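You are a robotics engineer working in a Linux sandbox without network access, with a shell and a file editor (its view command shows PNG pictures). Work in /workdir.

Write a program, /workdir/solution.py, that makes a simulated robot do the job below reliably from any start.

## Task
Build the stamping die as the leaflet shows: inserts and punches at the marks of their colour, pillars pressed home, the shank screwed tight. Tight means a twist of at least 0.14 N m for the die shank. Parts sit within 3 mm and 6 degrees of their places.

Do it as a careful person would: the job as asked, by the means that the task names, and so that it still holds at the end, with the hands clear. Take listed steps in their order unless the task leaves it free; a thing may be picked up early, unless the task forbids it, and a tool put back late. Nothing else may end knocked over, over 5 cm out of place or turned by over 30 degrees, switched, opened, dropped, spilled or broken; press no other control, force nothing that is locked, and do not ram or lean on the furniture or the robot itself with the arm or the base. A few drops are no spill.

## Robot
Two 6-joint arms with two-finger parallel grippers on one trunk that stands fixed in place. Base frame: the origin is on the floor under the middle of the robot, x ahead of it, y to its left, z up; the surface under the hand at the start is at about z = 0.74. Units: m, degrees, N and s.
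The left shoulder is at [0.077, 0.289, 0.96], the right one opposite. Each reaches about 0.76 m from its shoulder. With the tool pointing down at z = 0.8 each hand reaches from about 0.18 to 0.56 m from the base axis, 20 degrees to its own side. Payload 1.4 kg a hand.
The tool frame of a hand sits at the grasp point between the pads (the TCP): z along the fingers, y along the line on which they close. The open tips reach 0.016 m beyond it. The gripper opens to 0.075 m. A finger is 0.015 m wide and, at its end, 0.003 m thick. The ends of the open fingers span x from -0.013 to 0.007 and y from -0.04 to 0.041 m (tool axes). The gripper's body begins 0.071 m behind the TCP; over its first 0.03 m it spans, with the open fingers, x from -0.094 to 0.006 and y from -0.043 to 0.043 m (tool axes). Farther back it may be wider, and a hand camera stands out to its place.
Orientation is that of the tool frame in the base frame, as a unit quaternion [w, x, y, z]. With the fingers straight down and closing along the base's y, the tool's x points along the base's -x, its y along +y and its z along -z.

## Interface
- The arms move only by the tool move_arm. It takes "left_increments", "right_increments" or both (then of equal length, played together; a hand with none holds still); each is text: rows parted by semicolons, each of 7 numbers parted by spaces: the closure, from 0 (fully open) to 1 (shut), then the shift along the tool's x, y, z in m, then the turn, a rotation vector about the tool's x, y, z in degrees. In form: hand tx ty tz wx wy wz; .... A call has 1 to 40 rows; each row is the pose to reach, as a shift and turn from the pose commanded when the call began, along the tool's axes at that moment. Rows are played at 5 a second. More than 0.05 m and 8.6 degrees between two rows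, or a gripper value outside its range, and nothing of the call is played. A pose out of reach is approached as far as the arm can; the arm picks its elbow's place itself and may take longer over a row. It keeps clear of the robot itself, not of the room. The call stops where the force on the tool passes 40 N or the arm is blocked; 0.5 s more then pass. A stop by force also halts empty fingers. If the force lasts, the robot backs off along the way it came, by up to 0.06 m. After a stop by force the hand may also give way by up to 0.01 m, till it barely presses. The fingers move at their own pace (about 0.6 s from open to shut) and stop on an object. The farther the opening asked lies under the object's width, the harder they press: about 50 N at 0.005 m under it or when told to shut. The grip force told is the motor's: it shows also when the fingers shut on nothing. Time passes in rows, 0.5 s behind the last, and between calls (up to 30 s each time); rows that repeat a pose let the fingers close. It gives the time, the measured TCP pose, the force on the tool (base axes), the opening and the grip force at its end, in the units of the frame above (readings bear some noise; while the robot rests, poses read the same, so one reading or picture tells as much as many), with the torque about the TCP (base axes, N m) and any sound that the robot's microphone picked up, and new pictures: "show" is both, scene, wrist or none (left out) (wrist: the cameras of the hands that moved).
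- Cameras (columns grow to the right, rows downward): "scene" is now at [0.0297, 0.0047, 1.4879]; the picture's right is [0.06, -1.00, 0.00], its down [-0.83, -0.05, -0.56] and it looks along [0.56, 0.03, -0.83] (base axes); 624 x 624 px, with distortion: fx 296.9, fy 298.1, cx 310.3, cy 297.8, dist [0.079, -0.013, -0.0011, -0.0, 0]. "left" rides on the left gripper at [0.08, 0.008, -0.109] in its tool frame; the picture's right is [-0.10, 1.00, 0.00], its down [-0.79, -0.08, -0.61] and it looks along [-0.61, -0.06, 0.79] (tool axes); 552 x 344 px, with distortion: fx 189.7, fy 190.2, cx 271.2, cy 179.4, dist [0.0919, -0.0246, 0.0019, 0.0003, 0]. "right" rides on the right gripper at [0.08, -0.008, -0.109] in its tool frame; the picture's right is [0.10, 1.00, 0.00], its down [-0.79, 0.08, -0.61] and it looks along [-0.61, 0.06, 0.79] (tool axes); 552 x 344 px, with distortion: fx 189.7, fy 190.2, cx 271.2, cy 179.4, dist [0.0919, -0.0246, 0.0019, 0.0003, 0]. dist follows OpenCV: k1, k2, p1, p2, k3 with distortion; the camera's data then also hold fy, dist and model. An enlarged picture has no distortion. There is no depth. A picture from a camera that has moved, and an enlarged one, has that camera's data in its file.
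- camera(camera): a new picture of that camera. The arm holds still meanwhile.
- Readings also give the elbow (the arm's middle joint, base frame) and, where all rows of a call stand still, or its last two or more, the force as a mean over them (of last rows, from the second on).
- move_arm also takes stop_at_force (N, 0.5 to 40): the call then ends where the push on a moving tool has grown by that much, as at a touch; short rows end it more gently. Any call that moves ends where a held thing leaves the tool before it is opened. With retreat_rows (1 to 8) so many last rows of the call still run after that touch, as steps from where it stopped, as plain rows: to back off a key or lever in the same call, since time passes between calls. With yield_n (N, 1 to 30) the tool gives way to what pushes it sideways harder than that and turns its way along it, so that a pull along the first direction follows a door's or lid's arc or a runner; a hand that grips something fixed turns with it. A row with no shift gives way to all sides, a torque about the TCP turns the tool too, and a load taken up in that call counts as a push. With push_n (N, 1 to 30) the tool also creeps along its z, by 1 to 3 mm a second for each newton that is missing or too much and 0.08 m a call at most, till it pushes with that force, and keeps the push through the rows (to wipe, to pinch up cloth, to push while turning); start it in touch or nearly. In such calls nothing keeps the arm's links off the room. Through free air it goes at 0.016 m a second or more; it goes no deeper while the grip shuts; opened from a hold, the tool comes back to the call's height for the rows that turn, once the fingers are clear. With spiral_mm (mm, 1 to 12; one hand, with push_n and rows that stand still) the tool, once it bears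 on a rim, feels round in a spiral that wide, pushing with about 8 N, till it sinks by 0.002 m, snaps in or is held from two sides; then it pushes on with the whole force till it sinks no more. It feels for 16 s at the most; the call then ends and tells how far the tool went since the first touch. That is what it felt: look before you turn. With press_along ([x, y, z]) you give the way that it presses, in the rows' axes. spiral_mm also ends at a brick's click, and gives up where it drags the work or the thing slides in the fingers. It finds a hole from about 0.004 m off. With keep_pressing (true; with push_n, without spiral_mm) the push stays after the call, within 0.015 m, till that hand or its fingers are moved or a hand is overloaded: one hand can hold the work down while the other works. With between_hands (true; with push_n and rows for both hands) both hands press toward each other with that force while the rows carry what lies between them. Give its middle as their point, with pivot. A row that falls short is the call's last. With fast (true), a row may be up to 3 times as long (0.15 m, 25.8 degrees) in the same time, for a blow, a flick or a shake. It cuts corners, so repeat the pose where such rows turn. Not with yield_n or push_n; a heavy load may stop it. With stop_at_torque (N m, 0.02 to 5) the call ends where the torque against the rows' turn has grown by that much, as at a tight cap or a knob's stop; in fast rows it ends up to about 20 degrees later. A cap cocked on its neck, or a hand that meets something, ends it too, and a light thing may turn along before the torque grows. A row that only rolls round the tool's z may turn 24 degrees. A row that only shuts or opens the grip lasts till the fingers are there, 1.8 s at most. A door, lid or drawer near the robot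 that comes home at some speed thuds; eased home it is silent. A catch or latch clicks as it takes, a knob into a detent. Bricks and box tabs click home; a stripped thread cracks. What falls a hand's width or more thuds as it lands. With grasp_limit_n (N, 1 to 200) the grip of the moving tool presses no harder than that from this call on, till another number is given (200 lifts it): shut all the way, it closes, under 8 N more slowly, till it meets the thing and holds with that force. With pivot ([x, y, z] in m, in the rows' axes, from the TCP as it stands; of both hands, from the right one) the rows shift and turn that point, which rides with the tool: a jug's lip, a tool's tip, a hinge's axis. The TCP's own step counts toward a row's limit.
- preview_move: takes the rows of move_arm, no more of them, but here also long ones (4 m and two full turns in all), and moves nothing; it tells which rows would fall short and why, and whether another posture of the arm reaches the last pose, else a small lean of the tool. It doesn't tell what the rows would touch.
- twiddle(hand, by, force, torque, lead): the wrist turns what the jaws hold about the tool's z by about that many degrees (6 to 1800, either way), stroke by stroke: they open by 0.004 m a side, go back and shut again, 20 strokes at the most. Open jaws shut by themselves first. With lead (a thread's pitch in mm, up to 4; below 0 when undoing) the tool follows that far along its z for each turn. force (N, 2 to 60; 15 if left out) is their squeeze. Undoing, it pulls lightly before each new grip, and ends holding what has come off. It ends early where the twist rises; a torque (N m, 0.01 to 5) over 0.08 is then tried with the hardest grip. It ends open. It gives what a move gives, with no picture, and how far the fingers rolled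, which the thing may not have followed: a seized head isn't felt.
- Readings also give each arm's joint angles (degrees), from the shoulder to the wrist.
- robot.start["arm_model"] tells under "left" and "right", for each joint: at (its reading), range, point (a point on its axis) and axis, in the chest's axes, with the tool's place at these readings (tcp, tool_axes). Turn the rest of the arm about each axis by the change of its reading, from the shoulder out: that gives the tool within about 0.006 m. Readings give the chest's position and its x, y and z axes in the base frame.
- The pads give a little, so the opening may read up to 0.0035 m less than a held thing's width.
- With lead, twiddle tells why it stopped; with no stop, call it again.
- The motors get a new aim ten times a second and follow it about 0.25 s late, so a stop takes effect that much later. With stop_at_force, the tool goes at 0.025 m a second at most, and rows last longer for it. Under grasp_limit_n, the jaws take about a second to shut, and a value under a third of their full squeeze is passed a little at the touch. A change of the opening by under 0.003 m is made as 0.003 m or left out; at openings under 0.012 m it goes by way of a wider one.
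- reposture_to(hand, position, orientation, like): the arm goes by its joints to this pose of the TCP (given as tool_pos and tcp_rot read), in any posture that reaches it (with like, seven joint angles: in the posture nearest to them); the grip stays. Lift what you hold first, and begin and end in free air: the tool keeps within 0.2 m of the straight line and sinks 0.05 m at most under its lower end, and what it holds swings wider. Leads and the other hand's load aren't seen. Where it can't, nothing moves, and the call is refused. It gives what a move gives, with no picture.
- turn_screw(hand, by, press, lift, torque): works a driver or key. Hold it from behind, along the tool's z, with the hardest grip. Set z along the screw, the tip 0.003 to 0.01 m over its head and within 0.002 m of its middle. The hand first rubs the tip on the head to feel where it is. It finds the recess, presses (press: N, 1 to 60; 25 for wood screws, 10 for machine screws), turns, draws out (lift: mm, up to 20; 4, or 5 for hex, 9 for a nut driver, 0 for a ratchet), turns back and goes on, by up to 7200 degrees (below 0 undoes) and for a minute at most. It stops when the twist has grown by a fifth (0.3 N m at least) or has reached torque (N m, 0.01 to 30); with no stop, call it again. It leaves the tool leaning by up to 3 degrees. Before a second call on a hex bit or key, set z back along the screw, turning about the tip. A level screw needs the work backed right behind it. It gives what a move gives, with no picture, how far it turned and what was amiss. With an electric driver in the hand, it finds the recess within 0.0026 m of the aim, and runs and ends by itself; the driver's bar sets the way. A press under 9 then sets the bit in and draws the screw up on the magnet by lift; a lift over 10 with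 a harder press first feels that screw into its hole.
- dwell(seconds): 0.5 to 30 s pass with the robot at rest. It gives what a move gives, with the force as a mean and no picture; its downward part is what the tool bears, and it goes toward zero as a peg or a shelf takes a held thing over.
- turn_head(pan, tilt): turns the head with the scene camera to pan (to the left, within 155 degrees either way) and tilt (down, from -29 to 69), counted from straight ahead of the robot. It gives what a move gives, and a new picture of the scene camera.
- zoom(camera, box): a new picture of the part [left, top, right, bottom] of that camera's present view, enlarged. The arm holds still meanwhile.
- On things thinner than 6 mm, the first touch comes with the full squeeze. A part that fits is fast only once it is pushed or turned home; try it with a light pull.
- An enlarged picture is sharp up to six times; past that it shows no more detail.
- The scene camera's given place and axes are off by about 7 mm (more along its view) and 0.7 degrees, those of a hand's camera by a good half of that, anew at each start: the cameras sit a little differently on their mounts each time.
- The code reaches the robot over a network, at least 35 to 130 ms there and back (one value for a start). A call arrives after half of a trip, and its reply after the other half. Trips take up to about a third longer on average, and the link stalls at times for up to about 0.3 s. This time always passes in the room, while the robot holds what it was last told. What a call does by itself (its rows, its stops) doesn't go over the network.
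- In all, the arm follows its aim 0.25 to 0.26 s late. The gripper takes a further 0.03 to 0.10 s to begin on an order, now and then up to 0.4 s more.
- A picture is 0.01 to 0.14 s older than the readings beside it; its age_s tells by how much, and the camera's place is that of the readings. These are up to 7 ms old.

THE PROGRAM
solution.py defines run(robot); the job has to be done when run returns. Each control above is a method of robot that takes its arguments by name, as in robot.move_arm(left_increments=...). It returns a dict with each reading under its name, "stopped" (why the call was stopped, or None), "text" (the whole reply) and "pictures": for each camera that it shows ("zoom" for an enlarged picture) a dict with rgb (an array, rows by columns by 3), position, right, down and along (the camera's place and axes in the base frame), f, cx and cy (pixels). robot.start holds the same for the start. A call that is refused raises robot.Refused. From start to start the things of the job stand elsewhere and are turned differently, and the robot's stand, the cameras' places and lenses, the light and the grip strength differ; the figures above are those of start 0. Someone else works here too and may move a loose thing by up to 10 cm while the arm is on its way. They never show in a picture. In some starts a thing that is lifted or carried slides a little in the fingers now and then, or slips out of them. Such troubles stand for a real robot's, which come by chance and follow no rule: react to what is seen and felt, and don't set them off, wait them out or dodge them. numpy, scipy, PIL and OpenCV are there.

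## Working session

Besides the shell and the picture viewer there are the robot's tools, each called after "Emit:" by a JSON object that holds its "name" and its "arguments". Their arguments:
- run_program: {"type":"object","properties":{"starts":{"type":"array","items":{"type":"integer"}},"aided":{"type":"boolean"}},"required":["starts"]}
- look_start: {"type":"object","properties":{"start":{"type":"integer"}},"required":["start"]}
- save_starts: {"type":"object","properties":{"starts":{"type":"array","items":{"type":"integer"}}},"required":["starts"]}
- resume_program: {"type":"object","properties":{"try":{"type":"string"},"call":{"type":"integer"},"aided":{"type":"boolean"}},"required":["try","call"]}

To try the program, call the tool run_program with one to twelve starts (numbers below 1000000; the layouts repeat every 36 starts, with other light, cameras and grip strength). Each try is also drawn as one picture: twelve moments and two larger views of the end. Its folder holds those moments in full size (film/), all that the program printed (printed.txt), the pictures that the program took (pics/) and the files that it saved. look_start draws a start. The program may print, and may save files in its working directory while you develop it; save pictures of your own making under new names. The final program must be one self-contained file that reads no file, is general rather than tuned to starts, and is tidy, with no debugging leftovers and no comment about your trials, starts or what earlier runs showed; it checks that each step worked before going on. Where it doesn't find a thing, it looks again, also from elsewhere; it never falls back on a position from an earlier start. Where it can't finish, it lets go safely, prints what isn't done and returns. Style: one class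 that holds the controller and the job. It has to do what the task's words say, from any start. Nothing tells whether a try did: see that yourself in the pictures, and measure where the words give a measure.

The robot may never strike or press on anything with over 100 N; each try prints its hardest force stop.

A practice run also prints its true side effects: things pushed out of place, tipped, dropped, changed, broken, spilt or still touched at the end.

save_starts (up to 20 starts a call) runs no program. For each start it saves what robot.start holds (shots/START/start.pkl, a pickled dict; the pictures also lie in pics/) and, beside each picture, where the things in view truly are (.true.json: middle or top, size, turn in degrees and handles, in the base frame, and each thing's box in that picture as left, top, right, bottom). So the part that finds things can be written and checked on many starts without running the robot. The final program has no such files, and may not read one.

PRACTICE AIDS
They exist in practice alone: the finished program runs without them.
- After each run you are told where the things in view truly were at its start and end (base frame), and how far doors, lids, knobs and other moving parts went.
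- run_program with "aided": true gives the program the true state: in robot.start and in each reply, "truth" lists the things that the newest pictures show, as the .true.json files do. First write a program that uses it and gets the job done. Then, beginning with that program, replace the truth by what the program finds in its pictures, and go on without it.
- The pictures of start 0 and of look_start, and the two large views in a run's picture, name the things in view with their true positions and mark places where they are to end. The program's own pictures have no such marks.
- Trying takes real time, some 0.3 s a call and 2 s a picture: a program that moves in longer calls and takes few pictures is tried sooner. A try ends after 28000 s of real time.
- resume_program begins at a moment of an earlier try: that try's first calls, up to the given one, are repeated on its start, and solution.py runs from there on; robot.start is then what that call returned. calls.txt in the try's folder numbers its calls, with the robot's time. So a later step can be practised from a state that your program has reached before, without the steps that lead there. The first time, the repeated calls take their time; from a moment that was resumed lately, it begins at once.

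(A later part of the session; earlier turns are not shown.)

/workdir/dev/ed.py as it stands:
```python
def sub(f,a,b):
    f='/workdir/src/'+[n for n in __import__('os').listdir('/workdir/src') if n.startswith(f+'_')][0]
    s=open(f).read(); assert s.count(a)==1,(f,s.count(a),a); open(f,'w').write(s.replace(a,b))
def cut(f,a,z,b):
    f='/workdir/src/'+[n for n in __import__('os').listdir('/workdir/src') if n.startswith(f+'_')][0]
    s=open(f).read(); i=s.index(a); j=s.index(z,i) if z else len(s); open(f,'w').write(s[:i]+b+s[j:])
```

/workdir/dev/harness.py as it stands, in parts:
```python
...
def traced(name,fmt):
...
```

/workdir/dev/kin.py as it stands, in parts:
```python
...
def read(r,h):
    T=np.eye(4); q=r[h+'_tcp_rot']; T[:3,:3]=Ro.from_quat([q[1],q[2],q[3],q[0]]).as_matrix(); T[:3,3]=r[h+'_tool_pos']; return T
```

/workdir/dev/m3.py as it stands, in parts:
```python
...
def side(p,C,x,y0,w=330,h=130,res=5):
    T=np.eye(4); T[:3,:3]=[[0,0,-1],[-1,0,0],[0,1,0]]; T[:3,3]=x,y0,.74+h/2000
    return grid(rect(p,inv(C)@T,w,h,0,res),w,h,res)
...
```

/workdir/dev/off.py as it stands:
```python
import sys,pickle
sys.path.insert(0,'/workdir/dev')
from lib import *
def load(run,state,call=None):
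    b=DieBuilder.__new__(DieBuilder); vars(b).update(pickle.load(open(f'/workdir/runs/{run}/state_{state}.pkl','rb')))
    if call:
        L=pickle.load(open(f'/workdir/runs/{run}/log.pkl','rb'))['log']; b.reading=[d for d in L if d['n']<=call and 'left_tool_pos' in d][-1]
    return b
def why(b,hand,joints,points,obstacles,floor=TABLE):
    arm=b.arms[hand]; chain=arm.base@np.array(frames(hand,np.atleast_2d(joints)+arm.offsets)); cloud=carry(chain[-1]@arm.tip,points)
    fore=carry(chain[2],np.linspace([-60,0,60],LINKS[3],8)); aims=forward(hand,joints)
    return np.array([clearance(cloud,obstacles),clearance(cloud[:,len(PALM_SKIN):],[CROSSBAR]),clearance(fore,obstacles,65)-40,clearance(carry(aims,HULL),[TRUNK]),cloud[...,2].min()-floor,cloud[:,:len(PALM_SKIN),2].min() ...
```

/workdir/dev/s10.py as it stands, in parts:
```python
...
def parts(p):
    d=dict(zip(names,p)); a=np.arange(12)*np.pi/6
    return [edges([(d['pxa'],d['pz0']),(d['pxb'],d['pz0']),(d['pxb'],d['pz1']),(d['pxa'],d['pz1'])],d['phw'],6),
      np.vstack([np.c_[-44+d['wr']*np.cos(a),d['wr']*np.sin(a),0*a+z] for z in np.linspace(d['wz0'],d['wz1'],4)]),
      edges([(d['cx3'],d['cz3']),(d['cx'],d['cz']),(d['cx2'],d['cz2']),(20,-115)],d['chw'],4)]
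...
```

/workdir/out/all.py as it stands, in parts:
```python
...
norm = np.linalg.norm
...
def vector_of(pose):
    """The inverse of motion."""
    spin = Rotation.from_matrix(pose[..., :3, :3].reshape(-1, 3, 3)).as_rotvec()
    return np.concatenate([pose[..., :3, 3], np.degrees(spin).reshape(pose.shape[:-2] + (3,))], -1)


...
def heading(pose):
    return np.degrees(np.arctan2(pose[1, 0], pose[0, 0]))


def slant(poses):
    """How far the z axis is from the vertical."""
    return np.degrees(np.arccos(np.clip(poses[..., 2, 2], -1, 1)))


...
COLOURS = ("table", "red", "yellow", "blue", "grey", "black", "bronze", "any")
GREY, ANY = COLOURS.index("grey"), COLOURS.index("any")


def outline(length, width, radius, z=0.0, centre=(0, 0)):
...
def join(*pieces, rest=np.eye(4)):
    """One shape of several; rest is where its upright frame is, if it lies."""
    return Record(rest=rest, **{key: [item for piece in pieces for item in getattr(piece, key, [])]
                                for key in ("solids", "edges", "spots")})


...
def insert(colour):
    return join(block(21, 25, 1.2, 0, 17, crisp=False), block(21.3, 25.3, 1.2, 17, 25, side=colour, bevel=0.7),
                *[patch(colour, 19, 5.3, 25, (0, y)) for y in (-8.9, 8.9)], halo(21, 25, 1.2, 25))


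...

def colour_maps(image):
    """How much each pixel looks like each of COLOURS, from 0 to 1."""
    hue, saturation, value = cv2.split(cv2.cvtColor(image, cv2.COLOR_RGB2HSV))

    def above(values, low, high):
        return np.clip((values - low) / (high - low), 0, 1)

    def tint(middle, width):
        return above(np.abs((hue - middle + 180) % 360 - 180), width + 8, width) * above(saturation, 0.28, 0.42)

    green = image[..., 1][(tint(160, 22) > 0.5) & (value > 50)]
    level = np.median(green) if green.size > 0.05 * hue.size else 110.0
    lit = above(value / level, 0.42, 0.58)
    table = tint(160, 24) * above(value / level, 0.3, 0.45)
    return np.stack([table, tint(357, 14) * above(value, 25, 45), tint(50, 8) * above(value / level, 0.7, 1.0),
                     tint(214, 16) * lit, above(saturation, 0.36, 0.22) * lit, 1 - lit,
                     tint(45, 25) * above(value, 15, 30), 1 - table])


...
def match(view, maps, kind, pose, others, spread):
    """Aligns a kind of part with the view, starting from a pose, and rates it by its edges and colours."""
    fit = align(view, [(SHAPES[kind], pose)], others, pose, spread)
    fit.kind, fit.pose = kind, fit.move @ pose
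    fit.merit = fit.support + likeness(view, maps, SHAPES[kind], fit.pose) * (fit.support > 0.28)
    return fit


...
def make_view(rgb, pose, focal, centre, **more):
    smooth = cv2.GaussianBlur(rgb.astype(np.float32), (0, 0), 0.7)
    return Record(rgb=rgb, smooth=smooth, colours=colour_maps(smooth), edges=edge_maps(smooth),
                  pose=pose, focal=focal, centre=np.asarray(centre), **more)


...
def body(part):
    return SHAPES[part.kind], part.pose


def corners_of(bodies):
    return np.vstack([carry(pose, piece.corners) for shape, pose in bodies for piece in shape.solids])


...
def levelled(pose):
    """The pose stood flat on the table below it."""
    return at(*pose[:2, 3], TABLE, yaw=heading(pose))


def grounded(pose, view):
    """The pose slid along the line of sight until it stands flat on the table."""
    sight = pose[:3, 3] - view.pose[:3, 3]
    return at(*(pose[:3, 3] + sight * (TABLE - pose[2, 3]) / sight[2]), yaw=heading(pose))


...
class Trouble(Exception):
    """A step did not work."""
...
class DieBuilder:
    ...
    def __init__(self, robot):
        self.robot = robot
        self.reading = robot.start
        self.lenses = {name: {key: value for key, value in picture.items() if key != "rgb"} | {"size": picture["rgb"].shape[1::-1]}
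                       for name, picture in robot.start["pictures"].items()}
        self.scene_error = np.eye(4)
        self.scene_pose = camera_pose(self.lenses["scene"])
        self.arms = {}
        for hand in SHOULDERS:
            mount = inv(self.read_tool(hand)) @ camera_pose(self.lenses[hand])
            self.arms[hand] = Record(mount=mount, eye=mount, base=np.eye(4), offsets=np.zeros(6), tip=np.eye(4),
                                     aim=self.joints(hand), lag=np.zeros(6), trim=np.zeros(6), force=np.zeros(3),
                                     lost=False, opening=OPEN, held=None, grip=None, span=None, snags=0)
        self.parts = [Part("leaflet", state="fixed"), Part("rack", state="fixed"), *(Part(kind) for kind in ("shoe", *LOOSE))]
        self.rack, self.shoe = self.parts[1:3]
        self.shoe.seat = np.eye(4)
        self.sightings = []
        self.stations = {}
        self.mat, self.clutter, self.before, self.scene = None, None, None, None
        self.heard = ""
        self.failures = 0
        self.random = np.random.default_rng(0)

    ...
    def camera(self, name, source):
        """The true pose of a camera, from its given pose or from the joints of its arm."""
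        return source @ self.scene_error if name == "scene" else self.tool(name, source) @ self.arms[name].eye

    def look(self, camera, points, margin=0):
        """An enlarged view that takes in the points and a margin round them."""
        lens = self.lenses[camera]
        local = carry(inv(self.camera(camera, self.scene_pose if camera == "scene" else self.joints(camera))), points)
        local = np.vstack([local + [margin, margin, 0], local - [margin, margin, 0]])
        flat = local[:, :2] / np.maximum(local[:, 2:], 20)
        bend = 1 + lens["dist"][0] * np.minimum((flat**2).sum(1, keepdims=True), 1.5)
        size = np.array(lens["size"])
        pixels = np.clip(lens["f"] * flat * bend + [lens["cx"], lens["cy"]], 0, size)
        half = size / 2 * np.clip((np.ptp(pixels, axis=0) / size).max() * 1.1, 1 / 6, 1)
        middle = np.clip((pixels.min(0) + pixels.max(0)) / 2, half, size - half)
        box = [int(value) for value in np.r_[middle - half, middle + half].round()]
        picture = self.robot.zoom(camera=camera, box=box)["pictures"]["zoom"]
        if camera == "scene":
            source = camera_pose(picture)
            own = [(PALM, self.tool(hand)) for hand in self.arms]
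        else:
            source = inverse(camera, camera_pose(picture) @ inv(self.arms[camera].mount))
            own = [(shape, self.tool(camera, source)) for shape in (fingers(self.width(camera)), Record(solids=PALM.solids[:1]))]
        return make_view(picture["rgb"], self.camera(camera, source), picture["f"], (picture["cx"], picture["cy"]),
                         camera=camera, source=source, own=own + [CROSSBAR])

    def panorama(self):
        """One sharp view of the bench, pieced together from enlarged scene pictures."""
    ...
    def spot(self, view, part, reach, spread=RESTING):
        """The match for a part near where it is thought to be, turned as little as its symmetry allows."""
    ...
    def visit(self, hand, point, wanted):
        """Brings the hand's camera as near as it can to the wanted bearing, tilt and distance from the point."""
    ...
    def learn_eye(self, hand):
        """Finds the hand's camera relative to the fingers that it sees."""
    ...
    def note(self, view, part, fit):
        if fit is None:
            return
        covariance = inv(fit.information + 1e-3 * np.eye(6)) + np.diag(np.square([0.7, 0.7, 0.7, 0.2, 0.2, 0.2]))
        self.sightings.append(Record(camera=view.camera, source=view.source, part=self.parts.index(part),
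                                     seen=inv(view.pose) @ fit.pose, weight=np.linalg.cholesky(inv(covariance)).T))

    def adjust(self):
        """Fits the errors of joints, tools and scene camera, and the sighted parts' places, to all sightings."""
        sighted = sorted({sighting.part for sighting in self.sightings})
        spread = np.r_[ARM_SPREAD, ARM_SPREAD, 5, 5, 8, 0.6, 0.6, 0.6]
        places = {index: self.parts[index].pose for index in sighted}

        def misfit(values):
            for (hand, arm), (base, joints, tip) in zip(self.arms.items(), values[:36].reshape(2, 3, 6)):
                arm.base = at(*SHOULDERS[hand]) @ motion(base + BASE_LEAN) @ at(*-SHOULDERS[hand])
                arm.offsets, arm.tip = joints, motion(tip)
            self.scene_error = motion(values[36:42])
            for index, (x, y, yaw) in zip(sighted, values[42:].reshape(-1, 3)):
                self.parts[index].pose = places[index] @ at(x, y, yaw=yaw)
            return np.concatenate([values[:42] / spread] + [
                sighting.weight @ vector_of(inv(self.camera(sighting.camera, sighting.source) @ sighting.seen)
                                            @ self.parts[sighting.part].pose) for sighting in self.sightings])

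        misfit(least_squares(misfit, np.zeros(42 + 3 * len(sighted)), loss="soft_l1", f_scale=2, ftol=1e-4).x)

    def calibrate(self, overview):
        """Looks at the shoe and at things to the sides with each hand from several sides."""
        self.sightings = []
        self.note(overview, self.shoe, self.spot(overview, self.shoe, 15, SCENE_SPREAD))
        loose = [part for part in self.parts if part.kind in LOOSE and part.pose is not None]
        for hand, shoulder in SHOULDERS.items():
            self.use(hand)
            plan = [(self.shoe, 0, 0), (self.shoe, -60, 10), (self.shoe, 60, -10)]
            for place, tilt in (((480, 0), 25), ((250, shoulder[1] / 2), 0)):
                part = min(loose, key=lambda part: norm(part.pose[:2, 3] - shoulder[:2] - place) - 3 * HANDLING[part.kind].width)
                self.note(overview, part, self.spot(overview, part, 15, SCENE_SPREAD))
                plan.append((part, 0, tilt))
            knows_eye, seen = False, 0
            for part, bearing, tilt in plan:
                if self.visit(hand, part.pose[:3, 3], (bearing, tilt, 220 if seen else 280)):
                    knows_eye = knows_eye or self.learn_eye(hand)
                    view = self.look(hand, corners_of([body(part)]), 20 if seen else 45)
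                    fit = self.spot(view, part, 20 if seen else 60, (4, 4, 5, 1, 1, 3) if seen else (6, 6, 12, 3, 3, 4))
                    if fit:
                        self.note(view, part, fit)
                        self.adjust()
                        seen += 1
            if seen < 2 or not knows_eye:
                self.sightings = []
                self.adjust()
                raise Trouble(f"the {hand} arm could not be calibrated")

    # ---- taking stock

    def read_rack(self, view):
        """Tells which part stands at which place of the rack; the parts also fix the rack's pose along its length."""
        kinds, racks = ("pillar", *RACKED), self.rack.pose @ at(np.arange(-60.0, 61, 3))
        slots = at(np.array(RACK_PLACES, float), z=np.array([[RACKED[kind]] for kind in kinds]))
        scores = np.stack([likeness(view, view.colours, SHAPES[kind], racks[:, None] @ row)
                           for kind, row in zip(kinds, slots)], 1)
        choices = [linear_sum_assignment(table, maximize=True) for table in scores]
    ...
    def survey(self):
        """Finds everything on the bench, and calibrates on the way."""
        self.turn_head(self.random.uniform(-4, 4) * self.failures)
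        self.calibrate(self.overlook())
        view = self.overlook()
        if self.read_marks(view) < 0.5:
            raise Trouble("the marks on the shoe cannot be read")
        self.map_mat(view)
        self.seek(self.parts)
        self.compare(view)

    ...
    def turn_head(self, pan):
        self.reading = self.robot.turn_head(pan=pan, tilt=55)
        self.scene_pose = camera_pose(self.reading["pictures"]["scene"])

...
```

```bash
cd /workdir/dev; python3 - <<'E'
from off import *
import glob
for run in ('047_start51','047_start53','050_start83'):
    d='/workdir/runs/'+run
    S=sorted(int(s.split('_')[-1][:-4]) for s in glob.glob(d+'/state_*')); b=load(run,S[0])
    print(run,open(d+'/printed.txt').read()[:60])
    for s in b.sightings:
        p=b.camera(s.camera,s.source)@s.seen; print('  ',s.camera,b.parts[s.part].kind,p[:3,3].round(1),heading(p).round(1),slant(p).round(1))
E
```

```text
047_start51 Trouble: the yellow insert is not where it was.
Trouble: sto
   scene shoe [480.6 165.3 739.4] 173.1 0.4
   scene top plate [489.8 388.1 735.7] 81.6 0.6
   scene stripper [293.7 374.8 740.3] 111.9 0.8
   left shoe [481.  165.3 740.2] 173.2 0.1
   left shoe [481.  165.5 739.6] 173.2 0.1
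   left shoe [480.8 165.7 740.2] 173.6 0.1
   left top plate [488.  387.1 739.9] 81.3 0.0
   left stripper [293.  373.8 740.2] 111.7 0.2
   scene bush [ 646.3 -251.   736.9] -13.9 0.4
   scene spring [ 326.7 -217.1  739.1] 0.3 0.4
   right shoe [489.8 180.9 726.5] 176.4 3.7
   right shoe [482.6 167.  737.9] 173.3 1.4
   right shoe [480.9 165.  740.7] 173.0 0.2
   right bush [ 643.6 -249.6  739.9] -7.6 0.5
   right spring [ 324.6 -218.   741.2] -3.2 0.4
047_start53 Trouble: the yellow insert is not where it was.
The die is b
   scene shoe [502.5 149.9 740.6] 15.3 0.2
   scene top plate [528.3 468.8 739.9] 111.3 0.1
   scene stripper [360.9 399.9 743.8] 68.5 0.3
   left shoe [503.3 150.  739. ] 15.3 0.6
   left shoe [503.6 150.2 739.9] 15.3 0.1
   left shoe [503.8 150.8 740.3] 15.5 0.1
   left top plate [528.7 469.7 739.9] 111.3 0.1
   left stripper [361.6 401.5 740.5] 68.4 0.2
   scene blue insert [ 435.5 -173.9  742.4] 104.2 0.1
   scene spring [ 353.1 -247.3  741.4] -26.3 0.3
   right shoe [503.8 151.4 737.5] 15.4 0.7
   right shoe [503.7 151.1 739.8] 15.2 0.2
   right shoe [503.4 150.2 741.5] 15.4 0.2
   right blue insert [ 438.  -174.9  738.7] 103.8 0.7
   right spring [ 352.8 -248.2  741.7] -31.4 0.2
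050_start83 drops {'grey punch': 'on', 'red insert': 'on', 'bush': 'edge
   scene shoe [499.7 191.9 744.1] -76.3 0.9
   scene guide [513.1 323.4 750.2] -9.3 0.2
   scene stripper [206.5 367.9 744.8] 85.3 0.7
   left shoe [502.9 192.1 738.9] -76.0 0.2
   left shoe [502.4 193.1 740.1] -75.9 0.3
   left shoe [502.8 193.2 740.5] -75.7 0.2
   left guide [523.2 329.  739.8] -9.4 0.3
   left stripper [204.4 370.7 740.4] 85.5 0.3
   scene bush [ 614.6 -376.3  755.9] -7.7 0.5
   scene blue insert [ 393.2 -267.9  753.4] 68.8 0.4
   right shoe [501.3 193.2 740. ] -75.9 0.1
   right shoe [502.8 193.6 740.1] -75.7 0.2
   right shoe [503.1 192.4 740.2] -76.0 0.4
   right bush [ 628.4 -385.5  739.9] -11.0 0.4
   right blue insert [ 399.3 -272.3  739.9] 68.8 0.5
```

Emit:
{"name": "save_starts", "arguments": {"starts": [148,149,150,151,152,153,154,155,156,157,158,159,160,161,180,181,182,183,184,185]}}

```text
shots/148: start.pkl, pics/000_scene.true.json, pics/000_right.true.json, pics/000_left.true.json
shots/149: start.pkl, pics/000_scene.true.json, pics/000_right.true.json, pics/000_left.true.json
shots/150: start.pkl, pics/000_scene.true.json, pics/000_right.true.json, pics/000_left.true.json
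shots/151: start.pkl, pics/000_scene.true.json, pics/000_right.true.json, pics/000_left.true.json
shots/152: start.pkl, pics/000_scene.true.json, pics/000_right.true.json, pics/000_left.true.json
shots/153: start.pkl, pics/000_scene.true.json, pics/000_right.true.json, pics/000_left.true.json
shots/154: start.pkl, pics/000_scene.true.json, pics/000_right.true.json, pics/000_left.true.json
shots/155: start.pkl, pics/000_scene.true.json, pics/000_right.true.json, pics/000_left.true.json
shots/156: start.pkl, pics/000_scene.true.json, pics/000_right.true.json, pics/000_left.true.json
shots/157: start.pkl, pics/000_scene.true.json, pics/000_right.true.json, pics/000_left.true.json
shots/158: start.pkl, pics/000_scene.true.json, pics/000_right.true.json, pics/000_left.true.json
shots/159: start.pkl, pics/000_scene.true.json, pics/000_right.true.json, pics/000_left.true.json
shots/160: start.pkl, pics/000_scene.true.json, pics/000_right.true.json, pics/000_left.true.json
shots/161: start.pkl, pics/000_scene.true.json, pics/000_right.true.json, pics/000_left.true.json
shots/180: start.pkl, pics/000_scene.true.json, pics/000_right.true.json, pics/000_left.true.json
shots/181: start.pkl, pics/000_scene.true.json, pics/000_right.true.json, pics/000_left.true.json
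shots/182: start.pkl, pics/000_scene.true.json, pics/000_right.true.json, pics/000_left.true.json
shots/183: start.pkl, pics/000_scene.true.json, pics/000_right.true.json, pics/000_left.true.json
shots/184: start.pkl, pics/000_scene.true.json, pics/000_right.true.json, pics/000_left.true.json
shots/185: start.pkl, pics/000_scene.true.json, pics/000_right.true.json, pics/000_left.true.json
```

```bash
cd /workdir/dev; python3 - <<'E'
import json,glob
t=json.load(open('/workdir/shots/110/pics/000_scene.true.json')); T=t['things'] if isinstance(t,dict) else t
print([ (x['name'],x.get('box')) for x in T])
E
cat > wb2.py <<'E'
from lib import *
PALE=np.array([1.0,1.0,0.96])
def white(rgb):
    _, saturation, value = cv2.split(cv2.cvtColor(np.float32(rgb), cv2.COLOR_RGB2HSV))
    pale=np.median(rgb[(saturation<0.33)&(value>np.median(value))&(value<245)],0)
    return np.clip(PALE*pale[1]/pale,.85,1.18)
R=[]
for d in sorted(glob.glob('/workdir/shots/*')):
    s=int(d.split('/')[-1]); P=pickle.load(open(d+'/start.pkl','rb'))['pictures']
    t=json.load(open(d+'/pics/000_scene.true.json')); T=t['things'] if isinstance(t,dict) else t
    rgb=P['scene']['rgb']; g=white(rgb); o=[s,*g[::2]]
    r=[x for x in T if 'rack' in x['name']]
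    if not r: continue
    l,tp,rt,bt=map(int,r[0]['box']); c=rgb[tp:bt,l:rt].reshape(-1,3).astype(float); k=(c.min(1)>0.62*c.max(1))&(c.max(1)>60); m=np.median(c[k],0)
    h,sa,v=cv2.split(cv2.cvtColor(np.float32(rgb),cv2.COLOR_RGB2HSV)); mat=np.median(rgb[250:330,150:480][((np.abs(h-160)<26)&(sa>.35))[250:330,150:480]],0)
    R.append(o+[*(m/m[1])[::2],*(m*g/m[1])[::2],m[1],mat[1],*white(P['left']['rgb'])[::2],*white(P['right']['rgb'])[::2]])
R=np.array(R); print(R.round(2)); print(R.std(0))
E
python3 wb2.py
```

```text
[('die shoe', [303, 248, 357, 309]), ('strip guide', [189, 278, 204, 309]), ('die spring', [332, 325, 342, 336]), ('bronze bush', [433, 229, 443, 239]), ('strip guide', [188, 258, 196, 266]), ('die spring', [427, 327, 441, 333]), ('bronze bush', [369, 279, 377, 289]), ('pilot insert', [406, 295, 419, 307]), ('pilot punch', [415, 246, 424, 258]), ('slot insert', None), ('slot punch', [388, 248, 398, 260]), ('form insert', [389, 296, 402, 309]), ('form punch', [427, 245, 438, 257]), ('parting insert', [402, 313, 414, 324]), ('parting punch', [402, 247, 411, 259]), ('stripper plate', [220, 322, 280, 347])]
[]
nan
numpy/_core/_methods.py:222: RuntimeWarning: Degrees of freedom <= 0 for slice
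  ret = _var(a, axis=axis, dtype=dtype, out=out, ddof=ddof,
numpy/_core/_methods.py:180: RuntimeWarning: invalid value encountered in divide
  arrmean = um.true_divide(arrmean, div, out=arrmean,
numpy/_core/_methods.py:214: RuntimeWarning: invalid value encountered in scalar divide
  ret = ret.dtype.type(ret / rcount)
```

```bash
cd /workdir/dev; python3 - <<'E'
s=open('wb2.py').read()
s=s.replace("r=[x for x in T if 'rack' in x['name']]","r=np.array([x['box'] for x in T if x['name'].endswith(' punch') and x.get('box')])").replace("if not r: continue","if len(r)<2: continue")
s=s.replace("l,tp,rt,bt=map(int,r[0]['box'])","l,tp,rt,bt=r[:,0].min()-5,r[:,3].min()-1,r[:,2].max()+5,r[:,3].max()+9")
open('wb2.py','w').write(s)
E
python3 wb2.py | tail -42
```

```text
 [116.     0.94   1.05   1.04   0.92   0.97   0.96 165.   149.     0.95   1.03   0.93   1.08]
 [117.     0.98   1.05   0.99   0.92   0.97   0.96 128.   119.     1.02   1.02   0.98   1.05]
 [120.     1.     0.97   0.97   0.99   0.97   0.96 159.   136.     1.02   0.94   1.01   0.95]
 [121.     0.96   1.08   1.02   0.88   0.98   0.94 128.   115.     0.97   1.06   0.91   1.09]
 [122.     0.99   1.01   0.98   0.95   0.97   0.96 154.   135.     0.98   1.01   0.99   1.02]
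 [123.     0.96   1.08   1.02   0.85   0.99   0.92 130.   130.     0.99   1.06   0.98   1.04]
 [124.     1.03   0.97   0.95   0.96   0.98   0.93 172.   158.     0.99   1.01   0.99   1.01]
 [125.     0.99   1.05   0.98   0.9    0.97   0.95 146.   139.     1.07   1.01   1.04   1.01]
 [ 13.     1.01   0.99   0.97   0.97   0.99   0.96 152.   134.     1.     1.03   1.01   1.02]
 [ 14.     1.03   0.97   0.94   1.     0.96   0.97 132.   122.     1.05   0.94   1.02   0.99]
 [144.     0.99   0.97   0.99   0.97   0.98   0.93 156.   156.     1.04   0.93   0.99   0.93]
 [145.     1.01   1.04   0.98   0.92   0.99   0.95 154.   130.     1.02   1.     0.98   1.04]
 [146.     0.95   1.08   1.02   0.88   0.97   0.95 152.   121.     0.97   1.03   1.04   1.  ]
 [147.     0.99   1.04   0.97   0.92   0.96   0.96 180.   157.     0.99   1.1    0.99   1.05]
 [148.     0.99   0.99   1.01   0.94   1.     0.93 171.   165.     0.99   1.     0.97   1.02]
 [149.     1.01   1.03   0.97   0.88   0.98   0.91 152.   158.     0.98   1.05   1.     1.03]
 [150.     1.     1.03   0.97   0.92   0.97   0.94 133.   121.     0.94   1.04   1.     1.03]
 [151.     0.97   1.05   1.01   0.93   0.99   0.97 165.   140.     0.99   1.03   0.96   1.05]
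 [152.     1.04   0.97   0.93   0.98   0.97   0.95 147.   128.     1.03   0.94   1.04   0.97]
 [153.     1.03   0.98   0.96   0.96   0.99   0.94 178.   144.     1.02   0.98   1.04   0.98]
 [154.     1.     1.03   0.95   0.92   0.95   0.94 140.   124.     0.99   1.05   0.97   1.05]
 [155.     0.98   1.04   1.     0.92   0.98   0.96 166.   156.     0.94   1.04   0.97   1.05]
 [157.     1.01   1.     0.96   0.94   0.97   0.95 140.   127.     1.02   1.01   1.02   0.99]
 [158.     0.96   1.04   1.01   0.9    0.98   0.94 142.   130.     0.97   1.03   0.97   1.06]
 [159.     0.99   0.97   0.97   0.98   0.96   0.96 128.   116.     0.98   0.94   1.03   0.94]
 [ 16.     1.04   0.96   0.93   0.99   0.97   0.95 153.   144.     1.02   0.97   1.07   0.95]
 [160.     0.99   1.02   0.99   0.91   0.98   0.94 152.   144.     0.99   1.01   0.97   1.01]
 [161.     0.96   1.09   1.01   0.87   0.97   0.95 135.   125.     0.97   1.06   0.96   1.04]
 [ 17.     0.98   1.03   0.99   0.92   0.97   0.95 120.   115.     1.05   0.98   0.97   1.02]
 [180.     1.02   1.     0.96   0.93   0.98   0.93 156.   144.     0.99   1.     0.97   0.99]
 [181.     1.     0.99   0.97   0.95   0.97   0.95 133.   117.     1.09   0.93   1.01   0.96]
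 [182.     0.93   1.1    1.04   0.87   0.97   0.96 143.   126.     0.98   1.04   0.94   1.07]
 [183.     0.99   1.02   0.99   0.94   0.98   0.96 152.   146.     1.01   1.01   0.94   1.06]
 [184.     0.94   1.12   1.06   0.81   1.     0.91 128.   118.     0.97   1.09   1.01   1.05]
 [185.     0.96   1.04   1.02   0.88   0.98   0.91 124.   136.     0.97   1.05   0.95   1.04]
 [  2.     1.04   0.96   0.93   0.98   0.97   0.95 165.   142.     1.02   0.97   1.05   0.99]
 [  3.     0.95   0.99   1.04   0.97   0.99   0.96 134.   117.     0.96   0.99   0.93   1.01]
 [  4.     0.92   1.1    1.06   0.87   0.98   0.96 158.   156.     0.95   1.06   0.94   1.09]
 [  5.     0.98   1.03   1.01   0.91   0.99   0.94 150.   148.     0.96   1.04   0.97   1.05]
 [  8.     1.01   0.95   0.94   1.     0.95   0.95 137.   129.     1.04   0.93   1.01   0.94]
 [  9.     1.01   1.02   0.96   0.92   0.97   0.94 192.   169.     1.04   1.01   0.99   1.02]]
[64.62  0.03  0.04  0.03  0.04  0.01  0.01 16.1  14.4   0.03  0.04  0.03  0.04]
```

```bash
cd /workdir/dev; cat > e16.py <<'E'
from ed import *
sub('c','''def colour_maps(image):''','''def white_balance(rgb):
    """The gains that take a camera's colour cast out of the pale things in its picture."""
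    _, saturation, value = cv2.split(cv2.cvtColor(np.float32(rgb), cv2.COLOR_RGB2HSV))
    pale = np.median([PALE, *rgb[(saturation < 0.33) & (value > np.median(value)) & (value < 245)]], 0)
    return np.clip(PALE / pale * pale[1] / PALE[1], 0.85, 1.18)


def colour_maps(image):''')
sub('b','''GREY, ANY = COLOURS.index("grey"), COLOURS.index("any")
''','''GREY, ANY = COLOURS.index("grey"), COLOURS.index("any")
PALE = np.array([200.0, 200.0, 192.0])  # the mean tint of the pale things on the bench
''')
sub('d','''        self.lenses = {name: {key: value for key, value in picture.items() if key != "rgb"} | {"size": picture["rgb"].shape[1::-1]}
                       for name, picture in robot.start["pictures"].items()}
''','''        self.lenses = robot.start["pictures"]
        self.gains = {name: white_balance(picture["rgb"]) for name, picture in self.lenses.items()}
''')
sub('e','''size = np.array(lens["size"])''','''size = np.array(lens["rgb"].shape[1::-1])''')
sub('e','''        return make_view(picture["rgb"], self.camera(camera, source), picture["f"], (picture["cx"], picture["cy"]),
''','''        rgb = np.uint8(np.minimum(picture["rgb"] * self.gains[camera] + 0.5, 255))
        return make_view(rgb, self.camera(camera, source), picture["f"], (picture["cx"], picture["cy"]),
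''')
cut('e','''    def calibrate(self, overview):''','''    # ---- taking stock''','''    def sight_landmarks(self, hand, overview):
        """Looks with a hand at the shoe from three sides, and at a far and a near thing to its own side."""
        self.use(hand)
        shoulder, plan = SHOULDERS[hand][:2], [(self.shoe, 0, 0), (self.shoe, -60, 10), (self.shoe, 60, -10)]
        loose = [part for part in self.parts if part.kind in LOOSE and part.pose is not None]
        for place, tilt in ((shoulder + (480, 0), 25), (shoulder * (1, 1.5) + (250, 0), 0)):
            part = min(loose, key=lambda part: norm(part.pose[:2, 3] - place) - 3 * HANDLING[part.kind].width)
            self.note(overview, part, self.spot(overview, part, 15, SCENE_SPREAD))
            plan.append((part, 0, tilt))
        knows_eye = False
        for part, bearing, tilt in plan:
            seen = any(sighting.camera == hand for sighting in self.sightings)
            if self.visit(hand, part.pose[:3, 3], (bearing, tilt, 220 if seen else 280)):
                knows_eye = knows_eye or self.learn_eye(hand)
                view = self.look(hand, corners_of([body(part)]), 20 if seen else 45)
                reach, spread = (20, (4, 4, 5, 1, 1, 3)) if seen else (60, (6, 6, 12, 3, 3, 4))
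                self.note(view, part, self.spot(view, part, reach, spread))
                self.adjust()
        if not knows_eye:
            raise Trouble(f"the {hand} fingers are not seen")

    def weed_sightings(self):
        """Forgets the sightings of things that have been moved meanwhile, and then those that do not fit the rest."""
        self.use(None)
        view = self.panorama()
        for first in [sighting for sighting in self.sightings if sighting.camera == "scene"]:
            pose = view.pose @ first.seen
            fit = match(view, view.colours, self.parts[first.part].kind, pose, view.own, SCENE_SPREAD)
            if fit.merit < 1 or norm((grounded(fit.pose, view) - grounded(pose, view))[:3, 3]) > 2.5:
                self.sightings = [sighting for sighting in self.sightings if sighting.part != first.part]
        self.adjust()
        self.sightings = [sighting for sighting in self.sightings if norm(self.misfit(sighting)) < 10]
        self.adjust()

    def calibrate(self, overview):
        """Learns the errors of both arms and of the scene camera from what they all see."""
        self.note(overview, self.shoe, self.spot(overview, self.shoe, 15, SCENE_SPREAD))
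        for hand in self.arms:
            self.sight_landmarks(hand, overview)
        self.weed_sightings()
        if any(sum(sighting.camera == hand for sighting in self.sightings) < 3 for hand in self.arms):
            raise Trouble("the arms could not be calibrated")

''')
sub('e','''    def adjust(self):''','''    def misfit(self, sighting):
        """How far a sighting is from the part's pose, in units of its uncertainty."""
        seen = self.camera(sighting.camera, sighting.source) @ sighting.seen
        return sighting.weight @ vector_of(inv(seen) @ self.parts[sighting.part].pose)

    def adjust(self):''')
sub('e','''        def misfit(values):''','''        def misfits(values):''')
sub('e','''            return np.concatenate([values[:42] / spread] + [
                sighting.weight @ vector_of(inv(self.camera(sighting.camera, sighting.source) @ sighting.seen)
                                            @ self.parts[sighting.part].pose) for sighting in self.sightings])

        misfit(least_squares(misfit, np''','''            return np.concatenate([values[:42] / spread, *map(self.misfit, self.sightings)])

        misfits(least_squares(misfits, np''')
sub('e','''        self.turn_head(self.random.uniform(-4, 4) * self.failures)
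''','''        self.sightings = []
        self.adjust()
        self.turn_head(self.random.uniform(-4, 4) * self.failures)
''')
E
python3 e16.py; python3 - <<'E'
import sys; sys.path.insert(0,'/workdir/dev')
from off import *
import glob
out=[]
for d in sorted(glob.glob('/workdir/runs/0[45]*_start*')):
    S=sorted(int(s.split('_')[-1][:-4]) for s in glob.glob(d+'/state_*'))
    if not S or S[0]>70: continue
    try: b=load(d.split('/')[-1],S[0])
    except Exception as e: continue
    if len(b.sightings)<10: continue
    # put the sighted parts back where their first sighting saw them
    for k in {s.part for s in b.sightings}:
        s=[s for s in b.sightings if s.part==k][-1]; b.parts[k].pose=levelled(b.camera(s.camera,s.source)@s.seen)
    b.adjust(); m=[norm(b.misfit(s)) for s in b.sightings]; out.append(f"{d.split('/')[-1][-8:]} {max(m):.1f}")
print(' | '.join(out))
b.sightings=[]; b.adjust(); print(vector_of(b.arms['left'].base),b.arms['left'].offsets)
E
```

```text
_start17 3.2 | 4_start2 4.1 | _start36 1.7 | _start37 2.1 | _start39 1.7 | 4_start4 2.2 | _start41 2.5 | 4_start9 2.0 | _start17 2.5 | 5_start2 1.8 | _start37 2.0 | _start40 2.0 | _start43 2.3 | _start44 2.2 | _start46 2.0 | _start47 2.3 | _start38 1.9 | _start42 2.3 | _start43 2.3 | _start45 1.9 | _start49 3.1 | _start50 1.9 | _start51 18.2 | _start52 2.4 | _start53 4.2 | _start40 2.2 | _start41 2.2 | _start44 2.1 | _start46 2.1 | _start47 2.7 | _start49 3.7 | _start53 3.4 | _start72 1.6 | _start73 2.7 | _start74 1.9 | _start75 1.6 | _start76 2.4 | _start77 1.8 | _start78 1.9 | _start79 3.5 | _start80 2.1 | _start81 2.4 | _start82 2.1 | _start83 3.4 | start108 1.7 | start109 2.8 | _start84 2.2 | _start85 2.4 | _start86 2.0 | _start88 6.9 | _start89 3.5
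[15.09  0.   -0.82  0.   -0.9   0.  ] [0. 0. 0. 0. 0. 0.]
```

```bash
cd /workdir/dev; python3 - <<'E'
from ed import *
sub('e','norm(self.misfit(sighting)) < 10','norm(self.misfit(sighting)) < 6')
E
cat >> trace.py <<'E'
traced('weed_sightings',lambda b,r,F:(len(b.sightings),round(max(norm(b.misfit(s)) for s in b.sightings),1),[round(f['support'],2) for f in F]))
E
python3 lib.py; cat /workdir/solution.py; nproc
```

```text
import sys
sys.path.insert(0, '/workdir/dev')
import harness
def run(robot):
    harness.run(robot)
2
```

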